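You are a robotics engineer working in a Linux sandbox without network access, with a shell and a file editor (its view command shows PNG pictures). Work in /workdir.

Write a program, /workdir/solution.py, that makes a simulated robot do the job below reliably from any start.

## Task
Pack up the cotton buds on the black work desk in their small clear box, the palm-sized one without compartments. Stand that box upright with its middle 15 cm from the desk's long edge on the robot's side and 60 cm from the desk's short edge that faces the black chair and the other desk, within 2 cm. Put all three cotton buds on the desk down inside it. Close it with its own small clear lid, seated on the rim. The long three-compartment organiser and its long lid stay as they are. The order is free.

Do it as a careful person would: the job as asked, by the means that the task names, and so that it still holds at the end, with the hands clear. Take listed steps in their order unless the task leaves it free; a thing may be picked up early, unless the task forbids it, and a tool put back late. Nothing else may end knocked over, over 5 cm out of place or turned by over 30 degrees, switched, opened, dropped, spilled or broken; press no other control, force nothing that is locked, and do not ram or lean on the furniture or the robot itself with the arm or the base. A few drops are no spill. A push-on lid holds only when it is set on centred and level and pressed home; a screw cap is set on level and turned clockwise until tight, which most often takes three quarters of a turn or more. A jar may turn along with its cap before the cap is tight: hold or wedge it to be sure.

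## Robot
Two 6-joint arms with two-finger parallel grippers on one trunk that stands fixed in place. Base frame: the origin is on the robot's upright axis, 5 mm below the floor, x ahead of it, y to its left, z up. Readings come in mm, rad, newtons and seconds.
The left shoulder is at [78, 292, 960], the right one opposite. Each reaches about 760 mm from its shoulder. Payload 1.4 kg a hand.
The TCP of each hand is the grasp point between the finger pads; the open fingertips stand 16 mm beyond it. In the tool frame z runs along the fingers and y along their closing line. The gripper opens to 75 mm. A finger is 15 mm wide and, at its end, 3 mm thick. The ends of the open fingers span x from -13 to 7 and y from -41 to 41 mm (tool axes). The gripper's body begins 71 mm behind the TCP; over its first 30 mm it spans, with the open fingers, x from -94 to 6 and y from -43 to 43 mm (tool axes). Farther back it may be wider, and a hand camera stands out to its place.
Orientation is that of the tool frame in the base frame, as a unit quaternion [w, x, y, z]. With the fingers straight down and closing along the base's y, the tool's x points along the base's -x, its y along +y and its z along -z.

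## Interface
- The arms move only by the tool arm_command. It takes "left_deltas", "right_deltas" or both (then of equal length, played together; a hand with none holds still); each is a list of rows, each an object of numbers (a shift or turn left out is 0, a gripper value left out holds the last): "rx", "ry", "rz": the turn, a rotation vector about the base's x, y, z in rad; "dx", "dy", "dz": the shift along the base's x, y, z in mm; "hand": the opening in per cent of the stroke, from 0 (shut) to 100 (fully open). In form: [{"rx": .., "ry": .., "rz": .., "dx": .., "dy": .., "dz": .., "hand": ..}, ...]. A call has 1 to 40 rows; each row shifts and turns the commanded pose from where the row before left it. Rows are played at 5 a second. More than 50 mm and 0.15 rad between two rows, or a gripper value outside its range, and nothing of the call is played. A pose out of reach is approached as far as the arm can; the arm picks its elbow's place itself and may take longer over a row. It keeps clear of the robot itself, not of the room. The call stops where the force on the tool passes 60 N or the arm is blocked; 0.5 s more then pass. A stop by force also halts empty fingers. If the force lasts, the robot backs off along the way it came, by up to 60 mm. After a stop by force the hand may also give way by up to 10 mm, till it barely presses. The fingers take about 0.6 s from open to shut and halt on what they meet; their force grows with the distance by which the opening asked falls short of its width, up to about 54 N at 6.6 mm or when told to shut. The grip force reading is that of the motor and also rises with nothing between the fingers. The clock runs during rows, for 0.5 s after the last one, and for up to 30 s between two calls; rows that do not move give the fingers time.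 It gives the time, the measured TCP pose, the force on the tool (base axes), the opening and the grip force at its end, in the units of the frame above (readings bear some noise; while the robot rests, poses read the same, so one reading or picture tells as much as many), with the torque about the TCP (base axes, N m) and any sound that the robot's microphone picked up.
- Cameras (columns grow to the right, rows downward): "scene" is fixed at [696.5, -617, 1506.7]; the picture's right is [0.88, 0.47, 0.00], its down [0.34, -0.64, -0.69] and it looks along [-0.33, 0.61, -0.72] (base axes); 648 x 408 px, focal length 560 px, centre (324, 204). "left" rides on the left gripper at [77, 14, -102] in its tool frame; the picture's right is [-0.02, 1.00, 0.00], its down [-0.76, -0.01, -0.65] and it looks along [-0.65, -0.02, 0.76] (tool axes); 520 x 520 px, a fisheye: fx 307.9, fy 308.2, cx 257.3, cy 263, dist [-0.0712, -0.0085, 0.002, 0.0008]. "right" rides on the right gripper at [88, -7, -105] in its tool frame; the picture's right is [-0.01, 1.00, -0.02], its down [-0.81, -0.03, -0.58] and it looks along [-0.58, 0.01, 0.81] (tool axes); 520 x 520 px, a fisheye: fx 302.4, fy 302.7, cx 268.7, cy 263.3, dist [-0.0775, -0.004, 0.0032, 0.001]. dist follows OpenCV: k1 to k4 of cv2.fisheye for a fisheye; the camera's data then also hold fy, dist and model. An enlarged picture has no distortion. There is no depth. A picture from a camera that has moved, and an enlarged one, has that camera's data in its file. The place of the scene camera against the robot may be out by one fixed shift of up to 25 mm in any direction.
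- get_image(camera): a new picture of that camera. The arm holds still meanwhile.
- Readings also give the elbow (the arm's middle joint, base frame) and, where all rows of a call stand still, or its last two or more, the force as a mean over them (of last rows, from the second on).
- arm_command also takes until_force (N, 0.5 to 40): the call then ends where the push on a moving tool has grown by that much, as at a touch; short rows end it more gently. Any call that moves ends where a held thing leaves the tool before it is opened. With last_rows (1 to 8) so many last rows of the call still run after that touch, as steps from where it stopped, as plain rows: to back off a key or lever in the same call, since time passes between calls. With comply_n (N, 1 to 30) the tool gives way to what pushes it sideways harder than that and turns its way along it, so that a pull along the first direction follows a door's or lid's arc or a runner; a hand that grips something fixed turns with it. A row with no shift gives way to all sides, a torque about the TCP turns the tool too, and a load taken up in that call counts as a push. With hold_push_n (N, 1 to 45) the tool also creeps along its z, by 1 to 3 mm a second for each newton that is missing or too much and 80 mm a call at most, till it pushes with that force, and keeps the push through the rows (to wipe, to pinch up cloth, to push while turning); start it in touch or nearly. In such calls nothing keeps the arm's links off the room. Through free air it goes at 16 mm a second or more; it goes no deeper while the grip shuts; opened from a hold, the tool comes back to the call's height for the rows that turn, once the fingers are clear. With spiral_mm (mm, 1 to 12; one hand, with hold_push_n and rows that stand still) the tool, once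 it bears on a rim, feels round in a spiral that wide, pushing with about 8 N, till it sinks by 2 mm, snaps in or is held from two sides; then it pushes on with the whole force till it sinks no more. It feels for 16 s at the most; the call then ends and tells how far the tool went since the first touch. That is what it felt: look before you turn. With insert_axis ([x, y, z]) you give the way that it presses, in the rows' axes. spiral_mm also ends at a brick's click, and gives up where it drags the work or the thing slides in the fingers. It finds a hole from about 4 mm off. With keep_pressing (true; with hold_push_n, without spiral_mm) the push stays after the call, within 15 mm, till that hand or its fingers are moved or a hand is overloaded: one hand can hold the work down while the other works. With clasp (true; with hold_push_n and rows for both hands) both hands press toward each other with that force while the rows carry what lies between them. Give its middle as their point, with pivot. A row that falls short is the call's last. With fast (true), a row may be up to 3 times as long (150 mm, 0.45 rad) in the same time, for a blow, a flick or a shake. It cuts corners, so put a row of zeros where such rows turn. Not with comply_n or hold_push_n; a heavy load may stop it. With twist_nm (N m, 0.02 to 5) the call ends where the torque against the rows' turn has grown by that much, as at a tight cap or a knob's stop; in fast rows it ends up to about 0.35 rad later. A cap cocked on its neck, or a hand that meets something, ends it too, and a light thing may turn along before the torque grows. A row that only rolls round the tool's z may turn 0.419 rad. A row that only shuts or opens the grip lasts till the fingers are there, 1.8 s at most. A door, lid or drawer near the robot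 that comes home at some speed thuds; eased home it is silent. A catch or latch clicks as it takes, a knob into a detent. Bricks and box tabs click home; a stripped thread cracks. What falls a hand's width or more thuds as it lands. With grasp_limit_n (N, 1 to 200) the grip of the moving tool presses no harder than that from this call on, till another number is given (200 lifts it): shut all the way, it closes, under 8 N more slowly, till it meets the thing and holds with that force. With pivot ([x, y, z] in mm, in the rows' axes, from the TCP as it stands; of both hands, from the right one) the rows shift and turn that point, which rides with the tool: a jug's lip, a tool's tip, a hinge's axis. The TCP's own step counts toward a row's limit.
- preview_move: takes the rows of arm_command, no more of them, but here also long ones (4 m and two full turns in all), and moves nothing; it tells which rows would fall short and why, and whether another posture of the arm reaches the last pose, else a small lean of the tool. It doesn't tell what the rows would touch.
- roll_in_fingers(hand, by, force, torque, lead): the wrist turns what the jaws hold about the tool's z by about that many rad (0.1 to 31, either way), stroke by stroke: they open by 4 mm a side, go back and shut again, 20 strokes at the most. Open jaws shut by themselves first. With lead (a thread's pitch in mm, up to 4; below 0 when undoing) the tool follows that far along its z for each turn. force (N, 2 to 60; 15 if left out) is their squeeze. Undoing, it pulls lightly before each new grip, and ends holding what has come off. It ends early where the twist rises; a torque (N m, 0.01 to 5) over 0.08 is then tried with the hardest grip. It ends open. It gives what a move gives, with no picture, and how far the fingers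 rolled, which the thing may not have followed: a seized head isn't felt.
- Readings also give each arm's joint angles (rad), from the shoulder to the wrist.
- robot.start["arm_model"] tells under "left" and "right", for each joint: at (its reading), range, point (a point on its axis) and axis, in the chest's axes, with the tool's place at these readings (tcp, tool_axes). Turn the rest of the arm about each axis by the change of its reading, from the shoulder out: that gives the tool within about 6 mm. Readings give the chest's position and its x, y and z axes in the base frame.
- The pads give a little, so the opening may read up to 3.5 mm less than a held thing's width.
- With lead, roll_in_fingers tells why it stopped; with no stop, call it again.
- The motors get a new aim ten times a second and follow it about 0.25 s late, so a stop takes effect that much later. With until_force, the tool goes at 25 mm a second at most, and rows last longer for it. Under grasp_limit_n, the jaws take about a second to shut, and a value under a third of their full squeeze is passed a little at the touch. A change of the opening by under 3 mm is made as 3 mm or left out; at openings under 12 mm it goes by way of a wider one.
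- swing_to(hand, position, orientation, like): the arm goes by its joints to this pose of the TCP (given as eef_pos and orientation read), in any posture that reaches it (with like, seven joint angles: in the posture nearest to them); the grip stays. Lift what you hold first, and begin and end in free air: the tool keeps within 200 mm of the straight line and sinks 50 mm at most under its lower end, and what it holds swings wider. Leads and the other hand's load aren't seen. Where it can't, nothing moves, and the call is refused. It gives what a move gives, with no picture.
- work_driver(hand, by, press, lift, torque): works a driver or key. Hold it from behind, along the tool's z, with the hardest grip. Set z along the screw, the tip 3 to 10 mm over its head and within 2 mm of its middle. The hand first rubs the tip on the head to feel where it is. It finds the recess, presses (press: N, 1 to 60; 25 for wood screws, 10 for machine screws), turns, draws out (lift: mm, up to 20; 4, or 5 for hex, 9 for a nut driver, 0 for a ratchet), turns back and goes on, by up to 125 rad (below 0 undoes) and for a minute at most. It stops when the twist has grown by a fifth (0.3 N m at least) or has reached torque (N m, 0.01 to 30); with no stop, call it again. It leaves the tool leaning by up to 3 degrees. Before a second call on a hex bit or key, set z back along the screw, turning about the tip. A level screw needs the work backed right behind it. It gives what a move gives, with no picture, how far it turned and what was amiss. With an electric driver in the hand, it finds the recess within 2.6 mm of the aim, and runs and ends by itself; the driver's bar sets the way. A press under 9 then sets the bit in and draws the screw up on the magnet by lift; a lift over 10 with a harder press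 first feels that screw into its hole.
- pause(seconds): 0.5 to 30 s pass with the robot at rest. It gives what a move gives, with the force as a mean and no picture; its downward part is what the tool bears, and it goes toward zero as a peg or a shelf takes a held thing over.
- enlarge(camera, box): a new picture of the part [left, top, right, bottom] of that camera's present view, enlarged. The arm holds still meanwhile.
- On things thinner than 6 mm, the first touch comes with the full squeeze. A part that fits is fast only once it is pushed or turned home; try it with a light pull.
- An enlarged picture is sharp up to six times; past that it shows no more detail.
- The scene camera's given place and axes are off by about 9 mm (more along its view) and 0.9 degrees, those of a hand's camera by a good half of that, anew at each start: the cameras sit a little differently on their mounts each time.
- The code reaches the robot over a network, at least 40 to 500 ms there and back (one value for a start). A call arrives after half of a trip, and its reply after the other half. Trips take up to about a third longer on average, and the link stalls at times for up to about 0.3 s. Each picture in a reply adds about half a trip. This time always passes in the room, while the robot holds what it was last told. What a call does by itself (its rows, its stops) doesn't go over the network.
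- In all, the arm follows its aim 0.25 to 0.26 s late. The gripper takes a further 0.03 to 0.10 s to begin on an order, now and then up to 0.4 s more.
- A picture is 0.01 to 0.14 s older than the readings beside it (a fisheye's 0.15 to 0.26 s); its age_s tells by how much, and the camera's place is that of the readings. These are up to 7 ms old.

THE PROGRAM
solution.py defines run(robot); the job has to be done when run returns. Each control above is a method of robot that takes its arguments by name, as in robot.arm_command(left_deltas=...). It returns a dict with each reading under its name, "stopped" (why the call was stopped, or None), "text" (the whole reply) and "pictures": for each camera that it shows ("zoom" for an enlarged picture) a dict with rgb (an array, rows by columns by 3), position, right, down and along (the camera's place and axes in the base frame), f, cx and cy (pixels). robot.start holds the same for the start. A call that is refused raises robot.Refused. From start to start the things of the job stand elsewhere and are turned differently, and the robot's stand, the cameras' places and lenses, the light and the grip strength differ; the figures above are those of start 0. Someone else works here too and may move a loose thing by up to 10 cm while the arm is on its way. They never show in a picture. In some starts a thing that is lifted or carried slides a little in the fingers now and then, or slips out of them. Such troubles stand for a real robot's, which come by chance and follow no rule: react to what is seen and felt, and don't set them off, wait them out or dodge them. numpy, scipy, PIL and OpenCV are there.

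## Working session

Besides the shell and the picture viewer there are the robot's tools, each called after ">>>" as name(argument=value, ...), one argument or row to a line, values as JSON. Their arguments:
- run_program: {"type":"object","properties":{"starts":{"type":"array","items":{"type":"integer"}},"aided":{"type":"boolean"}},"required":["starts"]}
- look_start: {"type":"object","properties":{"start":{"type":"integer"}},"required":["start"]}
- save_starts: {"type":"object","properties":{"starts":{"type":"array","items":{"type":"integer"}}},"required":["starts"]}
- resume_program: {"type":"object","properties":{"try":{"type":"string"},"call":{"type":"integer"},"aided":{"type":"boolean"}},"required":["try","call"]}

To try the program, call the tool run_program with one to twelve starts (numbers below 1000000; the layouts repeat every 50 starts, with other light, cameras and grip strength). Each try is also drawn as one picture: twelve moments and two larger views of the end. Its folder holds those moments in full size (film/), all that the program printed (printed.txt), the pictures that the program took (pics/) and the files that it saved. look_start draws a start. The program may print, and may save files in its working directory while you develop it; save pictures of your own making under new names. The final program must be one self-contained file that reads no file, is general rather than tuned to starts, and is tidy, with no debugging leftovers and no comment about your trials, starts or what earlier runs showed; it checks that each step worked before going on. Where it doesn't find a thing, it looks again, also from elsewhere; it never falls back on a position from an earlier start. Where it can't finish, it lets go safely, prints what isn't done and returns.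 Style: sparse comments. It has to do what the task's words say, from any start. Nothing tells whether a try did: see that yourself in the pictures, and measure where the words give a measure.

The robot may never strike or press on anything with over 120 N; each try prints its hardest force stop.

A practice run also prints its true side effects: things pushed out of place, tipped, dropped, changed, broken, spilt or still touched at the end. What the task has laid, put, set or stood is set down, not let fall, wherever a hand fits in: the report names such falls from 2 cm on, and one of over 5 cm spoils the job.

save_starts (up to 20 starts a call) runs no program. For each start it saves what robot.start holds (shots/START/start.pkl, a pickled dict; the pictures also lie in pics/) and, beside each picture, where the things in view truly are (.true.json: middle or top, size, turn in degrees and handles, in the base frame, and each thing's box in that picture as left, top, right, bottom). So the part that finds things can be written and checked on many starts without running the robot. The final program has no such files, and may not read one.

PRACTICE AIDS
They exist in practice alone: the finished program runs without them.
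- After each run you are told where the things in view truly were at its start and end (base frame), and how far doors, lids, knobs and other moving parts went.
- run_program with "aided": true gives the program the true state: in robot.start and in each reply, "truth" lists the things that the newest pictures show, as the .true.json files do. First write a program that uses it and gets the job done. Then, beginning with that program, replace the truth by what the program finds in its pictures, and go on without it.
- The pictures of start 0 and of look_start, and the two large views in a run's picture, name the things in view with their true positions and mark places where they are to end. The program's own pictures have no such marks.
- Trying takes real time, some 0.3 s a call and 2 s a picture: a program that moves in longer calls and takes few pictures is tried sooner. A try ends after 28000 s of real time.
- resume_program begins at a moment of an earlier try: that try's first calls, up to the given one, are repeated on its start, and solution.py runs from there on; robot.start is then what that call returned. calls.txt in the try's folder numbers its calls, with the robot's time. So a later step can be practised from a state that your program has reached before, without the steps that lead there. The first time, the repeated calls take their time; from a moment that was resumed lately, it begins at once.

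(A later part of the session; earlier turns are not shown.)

```bash
cd /workdir && ls && ls dev tmp && cat build.sh && wc -l dev/*.py && cat dev/geo.py dev/vis.py
```

```text
__pycache__
args.txt
build.sh
dev
pics
resume.txt
runs
shots
solution.py
start0
tmp
dev:
arm.py
base.py
ds.py
e10.py
e11.py
e12.py
e2.py
e3.py
e4.py
e5.py
e6.py
e7.py
e8.py
e9.py
geo.py
rec.py
vis.py
world.py
x.py

tmp:
a.png
b.png
ba.py
dr.py
f1.py
f2.py
f3.py
fits.pkl
kin0.py
last.sh
lidviews.pkl
lm.py
lm2.py
mont.py
ov.py
ov0.png
ov12.png
ov18.png
ov24.png
ov6.png
proj0.py
refit.py
s2.py
s3.py
s4.py
s5.py
s6.py
s7.py
shape.py
t1.py
tips.pkl
txt.py
v1.py
v2.py
#!/bin/bash
# usage: build.sh part... ; development build with the call recorder
cd /workdir/dev; cat geo.py vis.py arm.py world.py "$@" | grep -v '#dev$' | sed 's/^def run(robot)/def _run(robot)/' > ../solution.py; cat rec.py >> ../solution.py; python3 -m py_compile ../solution.py
  298 dev/arm.py
   72 dev/base.py
   19 dev/ds.py
   44 dev/e10.py
   64 dev/e11.py
   14 dev/e12.py
   29 dev/e2.py
   32 dev/e3.py
   30 dev/e4.py
   57 dev/e5.py
   44 dev/e6.py
   17 dev/e7.py
   47 dev/e8.py
   31 dev/e9.py
   51 dev/geo.py
   44 dev/rec.py
  305 dev/vis.py
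   56 dev/world.py
    9 dev/x.py
 1263 total
import numpy as np
import cv2
from scipy import ndimage
from scipy.spatial.transform import Rotation

UP = np.array([0., 0., 1.])


def unit(v):
    return v / np.linalg.norm(v, axis=-1, keepdims=True)


def rot(v):
    return Rotation.from_rotvec(v).as_matrix()


def rotvec(R):
    return Rotation.from_matrix(R).as_rotvec()


def frame(R=np.eye(3), p=(0, 0, 0)):
    T = np.eye(4)
    T[:3, :3], T[:3, 3] = R, p
    return T


def flat(x, y, z, yaw):
    return frame(rot(UP * yaw), (x, y, z))


def twist(v):
    return frame(rot(v[3:]), v[:3])


def untwist(T):
    return np.r_[T[:3, 3], rotvec(T[:3, :3])]


def apply(T, P):
    return np.asarray(P, float) @ T[:3, :3].T + T[:3, 3]


def yaw_of(T):
    return np.arctan2(T[1, 0], T[0, 0])


def wrap(a, period=2 * np.pi):
    return (a + period / 2) % period - period / 2


inv = np.linalg.inv
from geo import *  #dev


def camera_frame(pic):
    u, _, vt = np.linalg.svd(np.column_stack([pic['right'], pic['down'], pic['along']]))
    return frame(u @ vt, pic['position'])


class View:
    """A picture and the pose T of the camera that took it."""

    def __init__(self, pic, T):
        self.pic, self.T = pic, T
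        self.rgb = np.asarray(pic['rgb'], np.float32)
        self.grey = self.rgb.mean(axis=2)
        self.fisheye = pic.get('model') == 'fisheye'
        self.focal = np.array([pic['f'], pic.get('fy', pic['f'])])
        self.centre = np.array([pic['cx'], pic['cy']])

    @property
    def eye(self):
        return self.T[:3, 3]

    def _bend(self, angle):
        return angle * np.polyval(list(self.pic['dist'][::-1]) + [1], angle ** 2)

    def project(self, P):
        c = (np.asarray(P, float) - self.eye) @ self.T[:3, :3]
        xy, z = c[..., :2], c[..., 2:]
        if self.fisheye:
            r = np.linalg.norm(xy, axis=-1, keepdims=True) + 1e-9
            xy = xy / r * self._bend(np.minimum(np.arctan2(r, z), 1.4))
        else:
            xy = xy / np.maximum(z, 1e-3)
        return xy * self.focal + self.centre

    def rays(self, uv):
        xy = (np.asarray(uv, float) - self.centre) / self.focal
        r = np.linalg.norm(xy, axis=-1, keepdims=True) + 1e-9
        angles = np.linspace(0, 1.4, 400)
        a = np.interp(r, self._bend(angles), angles) if self.fisheye else np.arctan(r)
        return np.concatenate([xy / r * np.sin(a), np.cos(a)], axis=-1) @ self.T[:3, :3].T

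    def inside(self, uv, margin=2):
        h, w = self.grey.shape
        ok = np.all((uv >= margin) & (uv <= np.array([w, h]) - 1 - margin), axis=-1)
        if self.fisheye:
            ok &= np.linalg.norm((uv - self.centre) / self.focal, axis=-1) < 0.9
        return ok

    def pixel_mm(self, P):
        return np.linalg.norm(P - self.eye) / self.focal[0]

    def sample(self, P, image, blur_mm=0.):
        """Picture values at a 2-D grid of points, and which of them are in sight."""
        uv = self.project(P)
        sigma = blur_mm / self.pixel_mm(P.reshape(-1, 3).mean(axis=0))
        if sigma > 0.5:
            image = cv2.GaussianBlur(image, (0, 0), sigma)
        pix = np.clip(uv, -9, 9999).astype(np.float32)
        values = cv2.remap(image, pix, None, cv2.INTER_LINEAR, borderMode=cv2.BORDER_REPLICATE)
        return values, self.inside(uv)


def ring(length, width, radius, z):
    points = []
    for k, (sx, sy) in enumerate(((1, 1), (-1, 1), (-1, -1), (1, -1))):
        a = (k + np.linspace(0, 1, 5)) * np.pi / 2
        points.append(np.c_[sx * (length / 2 - radius) + radius * np.cos(a),
                            sy * (width / 2 - radius) + radius * np.sin(a), np.full(5, z)])
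    return np.vstack(points)


class Shell:
    """Outer shape of the box or lid: rounded rectangles stacked over the middle of its foot."""

    def __init__(self, name, size, rings):
        self.name, self.size = name, np.array(size, float)
        self.points = np.vstack([ring(*r) for r in rings])


BOX = Shell('box', (88, 60, 20), [(85.6, 57.6, 2.8, 0), (88, 60, 4, 1.2), (88, 60, 4, 18.8), (85.6, 57.6, 2.8, 20)])
LID = Shell('lid', (95, 67, 9), [(92.7, 64.9, 4.2, 0), (94.7, 66.9, 5.2, 0.7), (94.7, 66.9, 5.2, 6.3),
                                 (93.1, 65.3, 4.4, 8.2), (89.4, 61.6, 2.5, 9)])


def outline(shell, T, eye, spacing=1.5):
    """Points on the silhouette as seen from eye, with its tangents and outward normals."""
    P = apply(T, shell.points)
    w = unit(P.mean(axis=0) - eye)
    u = unit(np.cross(w, T[:3, 0] + 0.3 * T[:3, 1]))
    rel = (P - eye) @ np.column_stack([u, np.cross(w, u), w])
    hull = P[cv2.convexHull(np.float32(1e3 * rel[:, :2] / rel[:, 2:]), returnPoints=False)[:, 0]]
    hull = np.vstack([hull, hull[:1]])
    arc = np.r_[0, np.cumsum(np.linalg.norm(np.diff(hull, axis=0), axis=1))]
    s = np.arange(spacing / 2, arc[-1], spacing)
    k = np.searchsorted(arc, s) - 1
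    tangent = unit(hull[k + 1] - hull[k])
    X = hull[k] + tangent * (s - arc[k])[:, None]
    normal = unit(np.cross(tangent, X - eye))
    return X, tangent, normal * np.sign(np.sum(normal * (X - P.mean(axis=0)), axis=1))[:, None]


class Map:
    """A picture laid flat on the plane at height z; rows run along y, columns along x."""

    def __init__(self, view, z, lo, hi, step):
        self.view, self.z, self.lo, self.step = view, z, np.array(lo, float), step
        x, y = np.meshgrid(np.arange(lo[0], hi[0], step), np.arange(lo[1], hi[1], step))
        self.P = np.dstack([x, y, np.full_like(x, z, float)])
        self.rgb, self.valid = view.sample(self.P, view.rgb, 0.45 * step)
        self.grey = self.rgb.mean(axis=2)

    def at(self, image, xy):
        pix = ((xy - self.lo) / self.step).astype(np.float32)
        return cv2.remap(image, pix, None, cv2.INTER_LINEAR)


def stroke(length, angle):
    """Kernel that averages along a line through its middle."""
    n = int(length / 2) + 2
    x, y = np.meshgrid(np.arange(-n, n + 1.), np.arange(-n, n + 1.))
    along, across = x * np.cos(angle) + y * np.sin(angle), y * np.cos(angle) - x * np.sin(angle)
    k = np.clip(1 - abs(across), 0, 1) * np.clip(length / 2 - abs(along), 0, 1)
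    return np.float32(k / k.sum())


def peaks(score, radius, count, least):
    rows, cols = np.nonzero((score == ndimage.maximum_filter(score, int(2 * radius) + 1)) & (score > least))
    order = np.argsort(-score[rows, cols])[:count]
    return list(zip(rows[order], cols[order]))


def match_shell(m, shell, count=3, yaws=np.radians(np.arange(0, 180, 3))):
    """Rough poses at which all four sides of the shell lie on edges of the map, best first."""
    level = np.log(cv2.GaussianBlur(m.grey, (0, 0), 0.8) + 15)
    gx, gy = (cv2.Sobel(level, cv2.CV_32F, a, 1 - a, scale=1 / 8) for a in (1, 0))
    known = cv2.erode(np.uint8(m.valid), np.ones((5, 5))) > 0
    strength = np.hypot(gx, gy) + 1e-6
    weight = np.tanh(strength / 0.03)
    eye, xy = m.view.eye, m.P[..., :2]
    lift = (eye[2] - m.z) / (eye[2] - m.z - shell.size[2] + 0.5)
    best, best_yaw = np.zeros_like(gx), np.zeros_like(gx)
    for yaw in yaws:
        sides = []
        for k in range(4):
            a = yaw + k * np.pi / 2
            n = np.array([np.cos(a), np.sin(a)])
            inward = -(gx * n[0] + gy * n[1]) / strength
            edge = np.where(known, weight * inward ** 8 * np.where(inward > 0, 1, 0.4), 0.2).astype(np.float32)
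            line = cv2.filter2D(edge, -1, stroke((shell.size[1 - k % 2] - 8) / m.step, a + np.pi / 2))
            foot = xy + n * (shell.size[k % 2] / 2 - 0.5)
            top = eye[:2] + (foot - eye[:2]) * lift
            sides.append(m.at(line, np.where(((top - foot) @ n > 0)[..., None], top, foot)))
        score = np.prod(np.maximum(sides, 0) + 0.1, axis=0) ** 0.25 - 0.1
        best_yaw[score > best] = yaw
        best = np.maximum(best, score)
    return [(best[p], flat(*m.P[p], best_yaw[p])) for p in peaks(best * m.valid, 12 / m.step, count, 0.25)]


def edge_evidence(view, X, tangent, normal, reach):
    """For each silhouette point: how much each offset along its normal looks like the outermost edge."""
    pixel = view.pixel_mm(X.mean(axis=0))
    sigma = max(0.3, 0.7 * pixel)
    ds = sigma / 3
    s = np.arange(-reach - 1, reach + 4, ds)
    P = X[:, None] + s[:, None] * normal[:, None]
    runs = [view.sample(P + t * tangent[:, None], view.grey, 0.2) for t in np.linspace(-1.2, 1.2, 7)]
    level = np.log(np.mean([r[0] for r in runs], axis=0) + 15)
    seen = runs[3][1][:, abs(s) < reach + 1].all(axis=1)
    rise = -ndimage.gaussian_filter1d(level, 3, axis=1, order=1, mode='nearest') * 7.5
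    rise = np.where(rise > 0, rise, -0.5 * rise)
    gap, span = 9, max(3, int(2.5 / ds))
    beyond = ndimage.maximum_filter1d(rise, span, axis=1, mode='nearest')
    beyond = ndimage.shift(beyond, (0, -gap - span // 2), order=0, mode='nearest')
    crest = rise / (ndimage.maximum_filter1d(rise, 9, axis=1) + 1e-6)
    evidence = np.tanh(rise / 0.06) * crest ** 4 / (1 + (beyond / 0.07) ** 2)
    keep = abs(s) <= reach
    return s[keep], evidence[:, keep], seen


def fit_shell(view, shell, T, spread=(8, 8, 5, .05, .05, .1)):
    """Refines the pose T on the silhouette. Returns it with its information matrix and a score in 0..1."""
    prior = np.diag(1 / np.square(spread, dtype=float))
    start, pixel = T, view.pixel_mm(T[:3, 3])
    for width in (2.5, 1.6, 1.0, 0.6, 0.4, 0.3):
        width = max(width, 0.6 * pixel)
        X, tangent, normal = outline(shell, T, view.eye)
        s, evidence, seen = edge_evidence(view, X, tangent, normal, 1 + 2.5 * width)
        n, r = normal @ T[:3, :3], apply(inv(T), X)
        A = np.c_[n, np.cross(r, n)]
        away, step = untwist(inv(start) @ T), np.zeros(6)
        for _ in range(8):
            like = evidence * np.exp(-0.5 * ((s - (A @ step)[:, None]) / width) ** 2)
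            support = like.max(axis=1) * seen
            offset = (like ** 2 @ s) / (np.sum(like ** 2, axis=1) + 1e-12)
            w = support / (8 * width ** 2)
            info = A.T @ (A * w[:, None])
            step = np.linalg.solve(info + prior, A.T @ (w * offset) - prior @ away)
        T = T @ twist(step)
    fit_shell.dbg = X, normal, offset - A @ step, support, seen
    return T, info, support.sum() / max(seen.sum(), 0.7 * len(seen))


BUD_LENGTH = 73.


def match_buds(m, count=6):
    """Rough poses of bright, thin strokes as long as a bud, best first."""
    level = np.log(m.grey + 25)
    width = 2 * int(5 / m.step) + 1
    disc = cv2.getStructuringElement(cv2.MORPH_ELLIPSE, (width, width))
    ridge = np.tanh(cv2.morphologyEx(level, cv2.MORPH_TOPHAT, disc) / 0.6) * m.valid
    xy = m.P[..., :2]
    best, best_yaw = np.zeros_like(ridge), np.zeros_like(ridge)
    for yaw in np.radians(np.arange(0, 180, 3)):
        u = np.array([np.cos(yaw), np.sin(yaw)])
        line = cv2.filter2D(ridge, -1, stroke(14 / m.step, yaw))
        on = np.min([m.at(line, xy + u * s) for s in (-26, -13, 0, 13, 26)], axis=0)
        past = np.mean([m.at(line, xy + u * s) for s in (-52, 52)], axis=0)
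        beside = np.mean([m.at(line, xy + u * s + u[::-1] * (-t, t)) for s in (-13, 13) for t in (-6, 6)], axis=0)
        score = on - 0.7 * past - beside
        best_yaw[score > best] = yaw
        best = np.maximum(best, score)
    return [(best[p], flat(*m.P[p], best_yaw[p])) for p in peaks(best, 12 / m.step, count, 0.12)]


def fit_bud(view, T):
    """The two ends of the bud that lies near T, on T's plane, and a score in 0..1 for its looks."""
    s, t = np.arange(-58, 58, 0.25), np.arange(-7, 7.1, 0.25)
    grid = np.dstack(np.meshgrid(s, t) + (np.zeros((len(t), len(s))),))
    for _ in range(3):
        rgb, seen = view.sample(apply(T, grid), view.rgb)
        grey = cv2.GaussianBlur(rgb.mean(axis=2), (0, 0), 1.5)
        ground = np.maximum(np.median(grey[:8], axis=0), np.median(grey[-8:], axis=0))
        excess = np.maximum(grey - ground, 0)
        height = excess[abs(t) < 4].max(axis=0)
        typical = np.median(height[abs(s) < 25])
        labels, _ = ndimage.label(ndimage.binary_closing(height > 0.45 * typical, np.ones(7)))
        run = labels == labels[len(s) // 2]
        if typical < 12 or not labels[len(s) // 2] or run.sum() < 160:
            return None, 0.
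        mass = np.maximum(excess - 0.4 * height, 0)[:, run] + 1e-9
        slope, offset = np.polyfit(s[run], t @ mass / mass.sum(axis=0), 1)
        a, b = s[run][[0, -1]]
        ends = apply(T, [(a, offset + slope * a, 0), (b, offset + slope * b, 0)])
        T = T @ flat((a + b) / 2, offset + slope * (a + b) / 2, 0, np.arctan(slope))
    if not seen[len(t) // 2, (s > a - 2) & (s < b + 2)].all():
        return None, 0.
    bulk = excess.sum(axis=0)
    core = rgb[abs(t) < 0.8].mean(axis=0)
    warmth = np.log((core[:, 0] + 5) / (core[:, 2] + 5))
    heads, stick = [abs(s - c) < 2.5 for c in (a + 6.5, b - 6.5)], abs(s - (a + b) / 2) < 15
    thicker = min(bulk[h].mean() for h in heads) / np.median(bulk[stick])
    paler = np.median(warmth[stick]) - max(warmth[h].mean() for h in heads)
    fit_bud.dbg = b - a, thicker, paler, typical
    marks = (1.4 - abs(b - a - BUD_LENGTH) / 12, (thicker - 1) / 0.4, 0.4 + paler / 0.1)
    return ends, float(np.prod(np.clip(marks, 0, 1)))


def find_tip(view, near):
    """Pixel of the end of the dark finger that is expected at near (view and near in the tool's frame)."""
    grey = cv2.GaussianBlur(view.grey, (0, 0), 1.5)
    dark = np.percentile(grey, 4)
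    pixel = view.pixel_mm(near)
    size = 2 * int(0.6 / pixel) + 1
    outward = unit(np.diff(view.project([near, near + UP]), axis=0)[0])
    tips = []
    for factor in (1.4, 1.7, 2.0):
        mask = cv2.morphologyEx(np.uint8(grey < dark * factor + 3), cv2.MORPH_OPEN,
                                cv2.getStructuringElement(cv2.MORPH_ELLIPSE, (size, size)))
        labels, count = ndimage.label(mask)
        if not count:
            continue
        pix = np.argwhere(labels == 1 + np.argmax(np.bincount(labels.ravel())[1:]))[:, ::-1]
        reach = pix @ outward
        end = pix[reach > reach.max() - 1 / pixel].mean(axis=0)
        tips.append(end + outward * (reach.max() - end @ outward))
    return np.median(tips, axis=0) if tips else None


def find_edge(m, axis, allowed):
    """Two points on the straight border where, going up the axis (0: x, 1: y), the wood-coloured floor
    gives way to the grey desk. Only the allowed part of the map counts."""
    smooth = cv2.GaussianBlur(m.rgb, (0, 0), 0.7)
    warmth = np.log((smooth[..., 0] + 4) / (smooth[..., 2] + 4))
    warm = np.clip((warmth - np.percentile(warmth[m.valid], 25) - 0.08) / 0.2, 0, 1)
    warm, valid, allowed, P = (np.moveaxis(a, 1 - axis, 1) for a in (warm, m.valid, allowed, m.P))
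    n = int(16 / m.step)
    step = ndimage.correlate1d(warm, np.r_[np.ones(n), -np.ones(n)] / n, axis=1)
    step *= ndimage.minimum_filter1d(valid, 2 * n, axis=1, mode='constant') & allowed
    rows, cols = np.nonzero((step > 0.55) & (step == ndimage.maximum_filter1d(step, 2 * n, axis=1)))
    if len(rows) * m.step < 80:
        return None
    votes = [np.bincount(np.int32((cols - s * rows + 200) / 2)) for s in np.arange(-0.2, 0.2, 0.005)]
    k = np.argmax([v.max() for v in votes])
    line = (0.005 * k - 0.2, 2 * np.argmax(votes[k]) - 199)
    for tolerance in (2.5, 1.5):
        on = abs(cols - np.polyval(line, rows)) < tolerance
        line = np.polyfit(rows[on], cols[on], 1)
    if on.sum() * m.step < 80:
        return None
    ends = np.percentile(rows[on], (10, 90))
    across = np.eye(3)[axis] * m.step
    return np.array([P[int(r), 0] + across * (np.polyval(line, int(r)) - 0.5) for r in ends])
```

```bash
cd /workdir && cat dev/arm.py dev/world.py dev/rec.py dev/x.py
```

```text
from vis import *  #dev


JOINTS = [0, 1, 3, 4, 5, 6]
DOWN = np.diag([-1., 1., -1.])
STROKE = 75.
TIP = np.array([6., 0., 16.])


class Belief:
    """Kalman filter over the robot's calibration errors and the places of things."""

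    def __init__(self):
        self.x, self.cov, self.slots = np.zeros(0), np.zeros((0, 0)), {}

    def __getitem__(self, name):
        return self.x[self.slots[name]]

    def __contains__(self, name):
        return name in self.slots

    def set(self, name, mean, sigma):
        if name not in self.slots:
            n = len(sigma)
            self.slots[name] = np.arange(n) + len(self.x)
            self.x, self.cov = np.pad(self.x, (0, n)), np.pad(self.cov, (0, n))
        self.fade(name, 0., sigma)
        self.x[self.slots[name]] = mean

    def fade(self, name, keep, sigma):
        k = self.slots[name]
        self.x[k] *= keep
        self.cov[k] *= keep
        self.cov[:, k] *= keep
        self.cov[k, k] += (1 - keep ** 2) * np.square(sigma)

    def update(self, names, residual, gate=np.inf):
        """Takes in residual() = 0, given in standard deviations, unless it is over gate of them off."""
        k = np.concatenate([self.slots[n] for n in names])
        prior = self.x.copy()
        for _ in range(3):
            r = residual()
            H = np.zeros((len(r), len(prior)))
            for i in k:
                self.x[i] += 1e-5
                H[:, i] = (residual() - r) / 1e-5
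                self.x[i] -= 1e-5
            surprise = -r - H @ (prior - self.x)
            weight = inv(H @ self.cov @ H.T + np.eye(len(r)))
            gain = self.cov @ H.T @ weight
            self.x = prior + gain @ surprise
        self.misfit = np.sqrt(surprise @ weight @ surprise)
        if self.misfit > gate:
            self.x = prior
            return False
        rest = np.eye(len(prior)) - gain @ H
        self.cov = rest @ self.cov @ rest.T + gain @ gain.T
        return True


class Chain:
    """Kinematics of one arm, in the frame of its readings."""

    def __init__(self, model, chest):
        self.model, self.chest = model, frame(p=chest)
        self.at = np.array(model['at'])[JOINTS]
        self.low, self.high = np.array(model['range'])[JOINTS].T
        self.side = -np.sign(model['axis'][0][2])
        _, points, tool = self.joints(np.array([0, 0, 1, 1, 1, 0]) * np.pi / 2)
        self.base, self.shoulder = points[0, :2], points[1] - np.r_[points[0, :2], 0]
        self.upper, fore = points[2, 2] - points[1, 2], points[3] - points[2]
        self.fore, self.crook = np.linalg.norm(fore), np.arctan2(fore[2], fore[0])
        self.drop = points[3, 2] - points[4, 2]
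        self.wrist = apply(inv(tool), np.r_[points[3, :2], points[4, 2]])
        self.low[2] = self.crook + 0.15

    def joints(self, q):
        T, axes, points = self.chest, [], []
        for j, turn in zip(JOINTS, q - self.at):
            axis, point = unit(np.array(self.model['axis'][j])), np.array(self.model['point'][j])
            axes.append(T[:3, :3] @ axis)
            points.append(apply(T, point))
            R = rot(axis * turn)
            T = T @ frame(R, point - R @ point)
        return np.array(axes), np.array(points), T @ frame(np.array(self.model['tool_axes']).T, self.model['tcp'])

    def forward(self, q):
        return self.joints(q)[2]

    def solve(self, T):
        """Joint angles for a tool pose, and how far (mm) the arm could still stretch there."""
        w = apply(T, self.wrist)
        bearing = np.arctan2(*(w[:2] - self.base)[::-1])
        R = rot(UP * -bearing) @ T[:3, :3]
        pitch, swing = np.arctan2(R[0, 2], R[2, 2]) % (2 * np.pi), np.arcsin(np.clip(R[1, 2], -1, 1))
        rolled = (rot((0, pitch - np.pi, 0)) @ rot((swing, 0, 0)) @ DOWN).T @ R
        r = np.linalg.norm(w[:2] - self.base) - self.shoulder[0] - self.drop * np.sin(pitch)
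        z = w[2] - self.shoulder[2] - self.drop * np.cos(pitch)
        a, b = self.upper, self.fore
        bend = np.arccos(np.clip((r * r + z * z - a * a - b * b) / (2 * a * b), -1, 1))
        lean = np.arctan2(r, z) - np.arctan2(b * np.sin(bend), a + b * np.cos(bend))
        q = np.array([-self.side * bearing, lean, bend + self.crook, pitch - lean - bend - self.crook,
                      np.pi / 2 + self.side * swing, -self.side * yaw_of(rolled)])
        return q, a + b - np.hypot(r, z)

    def reaches(self, T, spare=8., margin=0.08):
        q, slack = self.solve(T)
        return slack >= spare and np.all((q > self.low + margin) & (q < self.high - margin))

    def error_modes(self, q):
        """Tool shifts and turns due to joint offsets, sag under weight and a misplaced base."""
        axes, points, tool = self.joints(q)
        tcp, eye = tool[:3, 3], np.eye(3)
        by_joint = np.c_[np.cross(axes, tcp - points), axes].T
        loads = [(1.2, points[1:3].mean(axis=0)), (1.0, points[2:4].mean(axis=0)),
                 (1.4, apply(tool, (-40, 0, -130)))]
        torque = [sum(kg * np.cross(c - points[j], -0.01 * UP) @ axes[j] for kg, c in loads[j - 1:]) for j in (1, 2, 3)]
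        tilt = np.c_[np.cross(eye[:2], tcp - points[0]), eye[:2]].T
        return np.hstack([by_joint, by_joint[:, 1:4] * torque, np.eye(6)[:, :3], tilt])


class Camera:
    """A camera whose true pose, eye(), depends on the belief's states."""

    def __init__(self, robot, belief, name):
        self.robot, self.belief, self.name = robot, belief, name
        self.lens = robot.start['pictures'][name]

    def look(self, points=None, margin=0., eye=None):
        """The whole picture, or an enlarged one of the points (None if they are out of sight)."""
        eye = self.eye() if eye is None else eye
        if points is None:
            return View(self.robot.get_image(camera=self.name)['pictures'][self.name], eye)
        whole = View(self.lens, eye)
        uv, pad = whole.project(points), margin / whole.pixel_mm(np.mean(points, axis=0))
        box = np.clip([uv.min(axis=0) - pad, uv.max(axis=0) + pad], 0, whole.grey.shape[::-1]).astype(int)
        if np.min(box[1] - box[0]) < 12:
            return None
        view = View(self.robot.enlarge(camera=self.name, box=box.ravel().tolist())['pictures']['zoom'], eye)
        VIEWS.append((len(LOG) - 1, view))  #dbg
        return view


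class Scene(Camera):
    def __init__(self, robot, belief):
        super().__init__(robot, belief, 'scene')
        self.given, self.states = camera_frame(self.lens), ['scene']
        belief.set('scene', 0., [15, 15, 20, .015, .015, .015])

    def eye(self):
        return self.given @ twist(self.belief['scene'])


def shifted(T, shift, turn=(0, 0, 0)):
    return frame(rot(turn) @ T[:3, :3], T[:3, 3] + shift)


def difference(A, B):
    return np.r_[A[:3, 3] - B[:3, 3], rotvec(A[:3, :3] @ B[:3, :3].T)]


def straight(start, end, step=25.):
    d = difference(end, start)
    n = int(max(np.linalg.norm(d[:3]) / step, np.linalg.norm(d[3:]) / 0.12)) + 1
    return [shifted(start, d[:3] * k / n, d[3:] * k / n) for k in range(1, n + 1)]


class Arm(Camera):
    """One arm with its camera. Poses are true ones unless they are called readings or aims."""

    MODE_SIGMA = [.015, .04, .03, .04, .03, .04, .003, .005, .02, 8, 8, 8, .01, .01]
    LOCAL_SIGMA = [1.5, 1.5, 1., .004, .004, .004]
    MOUNT_SIGMA = [4, 4, 10, .008, .008, .008]
    LEAD = np.array([.03, 0, 0, 0, .04, .04])

    def __init__(self, robot, belief, name):
        super().__init__(robot, belief, name)
        self.chain = Chain(robot.start['arm_model'][name], robot.start['chest position'])
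        self.side = self.chain.side
        self.states = [name + ' ' + s for s in ('modes', 'local', 'mount')]
        for state, sigma in zip(self.states, (self.MODE_SIGMA, self.LOCAL_SIGMA, self.MOUNT_SIGMA)):
            belief.set(state, 0., sigma)
        self.note(robot.start)
        self.aim, self.seen_at = self.reading, self.q
        self.mount = inv(self.reading) @ camera_frame(self.lens)
        for x, y in ((380, 300), (380, 0), (480, 200)):
            modes = self.chain.error_modes(self.chain.solve(frame(DOWN, (x, self.side * y, 800)))[0])
            belief.update(self.states[:1], lambda: modes[:3] @ belief[self.states[0]] / (8, 8, 4))

    def note(self, reply):
        w, x, y, z = reply[self.name + '_orientation']
        self.reading = frame(Rotation.from_quat([x, y, z, w]).as_matrix(), reply[self.name + '_eef_pos'])
        self.q = self.chain.solve(self.reading)[0]
        self.modes = self.chain.error_modes(self.q)
        self.width = reply[self.name + '_grip_width']
        self.force = np.array(reply[self.name + '_contact_force'])

    def corrected(self, reading, modes):
        e = modes @ self.belief[self.states[0]] + self.belief[self.states[1]]
        return shifted(reading, e[:3], e[3:])

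    def as_read(self, T):
        reading = T
        for _ in range(3):
            modes = self.chain.error_modes(self.chain.solve(reading)[0])
            reading = T @ inv(self.corrected(reading, modes)) @ reading
        return reading

    @property
    def pose(self):
        return self.corrected(self.reading, self.modes)

    @property
    def eye_mount(self):
        return self.mount @ twist(self.belief[self.states[2]])

    def eye(self):
        return self.pose @ self.eye_mount

    def look(self, *args, **kwargs):
        # What the error model leaves over holds only near the posture in which it was seen.
        moved = np.linalg.norm((self.q - self.seen_at) / (1, 1, 1, 1, 1, 2))
        self.belief.fade(self.states[1], np.exp(-moved / 1.5), self.LOCAL_SIGMA)
        self.seen_at = self.q
        return super().look(*args, **kwargs)

    def play(self, aims, opening=None, **options):
        for i in range(0, len(aims), 40):
            rows = []
            for T in aims[i:i + 40]:
                step = difference(T, self.aim)
                rows.append(dict(zip(('dx', 'dy', 'dz', 'rx', 'ry', 'rz'), step.tolist())))
                self.aim = shifted(self.aim, step[:3], step[3:])
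            if opening is not None:
                rows[0]['hand'] = float(100 * opening / STROKE)
            reply = self.robot.arm_command(**{self.name + '_deltas': rows}, **options)
            self.note(reply)
            if reply['stopped']:
                self.aim = self.reading
                return False
        return True

    def grip(self, opening, force=200):
        return self.play([self.aim] * 4, opening, grasp_limit_n=force)

    def shift(self, by, step=10., **options):
        way = straight(self.aim, shifted(self.aim, by), step)
        return self.play(way + way[-1:], **options)

    def curved(self, start, end, step=35.):
        """Way by the joints, at heights that run evenly from start to end."""
        a, b = self.chain.solve(start)[0], self.chain.solve(end)[0]
        n = int(max(np.linalg.norm(end[:3, 3] - start[:3, 3]) / step, np.abs(b - a).max() / 0.13)) + 1
        while True:
            way = [self.chain.forward(a + (b - a) * k / n) for k in range(1, n)] + [end.copy()]
            for k, T in enumerate(way, 1):
                T[2, 3] = start[2, 3] + (end[2, 3] - start[2, 3]) * k / n
            steps = np.array([difference(B, A) for A, B in zip([start] + way, way)])
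            if np.all(np.linalg.norm(steps.reshape(-1, 2, 3), axis=2) < (1.2 * step, 0.14)):
                return way
            n += 1 + n // 5

    def go(self, T, level, opening=None, within=None, step=35.):
        """Goes to T, travelling no lower than level. Every joint arrives from the same side each time,
        so that friction and play repeat; with within (mm), the arrival is repeated till it is that close."""
        goal = self.as_read(T)
        level += goal[2, 3] - T[2, 3]
        above = shifted(goal, UP * max(14, level - goal[2, 3]))
        lead = self.chain.forward(self.chain.solve(above)[0] + self.LEAD)
        for _ in range(6 if within else 1):
            risen = shifted(self.aim, UP * max(0, level - self.aim[2, 3]))
            way = straight(self.aim, risen, step) + self.curved(risen, lead, step) + [lead]
            way += straight(lead, above, 8) + [above] + straight(above, shifted(goal, UP * 8), step)
            if not self.play(way + straight(way[-1], goal, 3) + [goal], opening):
                return False
            self.aim = self.reading
            error = difference(goal, self.reading)
            dbg('go', error[:3], np.degrees(error[3:]))
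            if not within or np.linalg.norm(error * (1, 1, .3, 20, 20, 40)) < within:
                break
        return True

    def calibrate(self):
        """Finds where the camera sits on its bracket, from the fingertips that it sees."""
        seen = 0
        for opening, sides in ((STROKE, (-1, 1)), (0, (0,))):
            self.grip(opening)
            for side in sides:
                tip = TIP + (0, side * (self.width / 2 + 1), 0)
                view = self.look([tip - 8 * UP], 22, self.eye_mount)
                pixel = find_tip(view, tip)

                def residual():
                    view.T = self.eye_mount
                    return (view.project(tip) - pixel) * view.pixel_mm(tip) / 0.25
                seen += pixel is not None and self.belief.update(self.states[2:], residual, 4.5)
                dbg('tip', self.belief.misfit, self.belief[self.states[2]])
        return seen == 3
from arm import *  #dev


class World:
    """What is known about the desk and the things on it."""

    def __init__(self, robot):
        self.belief = Belief()
        self.belief.set('desk', 750., [15])
        self.arms = [Arm(robot, self.belief, name) for name in ('left', 'right')]
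        self.scene = Scene(robot, self.belief)

    @property
    def desk(self):
        return self.belief['desk'][0]

    def place(self, shell):
        x, y, yaw = self.belief[shell.name]
        return flat(x, y, self.desk, yaw)

    def assume(self, shell, T, doubt=30.):
        self.belief.set(shell.name, (*T[:2, 3], yaw_of(T)), (doubt, doubt, doubt / 60))

    def take_in(self, camera, shell, view, T, info, gate=6.):
        """Corrects the belief with the pose T that was fitted in the view."""
        floor = np.diag(np.square([.25, .25, .4, .005, .005, .003]))
        root = np.linalg.cholesky(inv(inv(info + 1e-6 * np.eye(6)) + floor)).T
        back = inv(T) @ view.T
        return self.belief.update(camera.states + [shell.name, 'desk'],
                                  lambda: root @ untwist(back @ inv(camera.eye()) @ self.place(shell)), gate)

    def sight(self, camera, shell, reach=15.):
        """Looks for the shell within reach (mm) of its believed place and corrects the belief."""
        T = self.place(shell)
        view = camera.look(apply(T, shell.points), reach + 6)
        if view is None:
            return False
        m = Map(view, self.desk, T[:2, 3] - 65 - reach, T[:2, 3] + 65 + reach, 2.)
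        yaws = yaw_of(T) + np.radians(np.arange(-90, 90, 3) if reach > 20 else np.arange(-12, 13, 3))
        fits = [fit_shell(view, shell, S) for _, S in match_shell(m, shell, 2, yaws)]
        S, info, score = max(fits, key=lambda f: f[2], default=(T, None, 0))
        if score < 0.6:
            dbg('no sight', shell.name, score)
            return False
        if not self.take_in(camera, shell, view, S, info):
            dbg('moved', self.belief.misfit)
            self.assume(shell, S)
            return self.take_in(camera, shell, view, S, info)
        dbg('sight', shell.name, score, 'misfit', self.belief.misfit, self.belief[shell.name] * (1, 1, 57.3), self.desk)
        return True


def over(T, height, pitch=0., along=0.):
    """Tool pose with the fingertips that high over the thing at T, closing across it, leaning toward its x."""
    R = T[:3, :3] @ rot((0, -pitch, 0)) @ DOWN
    return frame(R, apply(T, (along, 0, height)) - R @ TIP * (1, 1, 1) + R[:, 0] * TIP[0] * (pitch == 0))


import pickle as _pickle, os as _os
LOG = []
_OUT = []
VIEWS = []
def dbg(*a):
    np.set_printoptions(precision=2, suppress=True, linewidth=200)
    _OUT.append('[%d] ' % (len(LOG) - 1) + ' '.join(str(round(float(v), 2)) if isinstance(v, (float, np.floating)) else str(v) for v in a))
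class EndOfLog(BaseException): pass
class Rec:
    def __init__(s, robot, old=()):
        s.r = robot; s.old = old; s.start = old[0][2] if old else robot.start
        s.Refused = robot.Refused if robot else RuntimeError; LOG.append(('start', {}, s.start))
    def __getattr__(s, n):
        def f(**k):
            if len(LOG) < len(s.old):
                m, _, out = s.old[len(LOG)]
                if m != n: dbg('REPLAY DIFFERS', n, m); raise EndOfLog
            elif s.r is None: raise EndOfLog
            else: out = getattr(s.r, n)(**k)
            LOG.append((n, k, out))
            if out.get('stopped'): dbg('STOP', out['stopped'])
            if 'out of reach' in out['text']: dbg('REACH', [l for l in out['text'].split('\n') if 'out of reach' in l][0][:160])
            return out
        return f
def truth(name):
    for n, k, r in LOG[::-1]:
        t = [t for t in r.get('truth', []) if t['name'] == name]
        if t: return t
    return []
def offline(name):
    del LOG[:], _OUT[:], VIEWS[:]
    try: _run(Rec(None, _pickle.load(open('/workdir/runs/%s/log.pkl' % name, 'rb'))))
    except EndOfLog: pass
    return _OUT
def run(robot):
    old = ()
    if robot.start['t'] > 0.5:
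        name, call = open('/workdir/resume.txt').read().split()
        old = _pickle.load(open('/workdir/runs/%s/log.pkl' % name, 'rb'))[:int(call) + 1]
    try: _run(Rec(robot, old))
    finally:
        _pickle.dump(LOG, open('log.pkl', 'wb')); open('dbg.txt', 'w').write('\n'.join(_OUT) + '\n')
def tpose(name, k=0):
    t = truth(name)[k]
    return flat(*t['centre'][:2], t['foot_top_z'][0], np.radians(t['yaw']))
def show(*names):
    for n in names or ('cotton bud box', 'cotton bud box lid'):
        for t in truth(n): dbg('TRUE', n[7:], t['centre'], t['yaw'], t['tilt'], t['foot_top_z'])
def bearing(arm, P): return np.arctan2(*(P[:2] - arm.chain.base)[::-1])
def facing(arm, T):
    b = bearing(arm, T[:3, 3]); return flat(*T[:3, 3], b + wrap(yaw_of(T) - b, np.pi))
```

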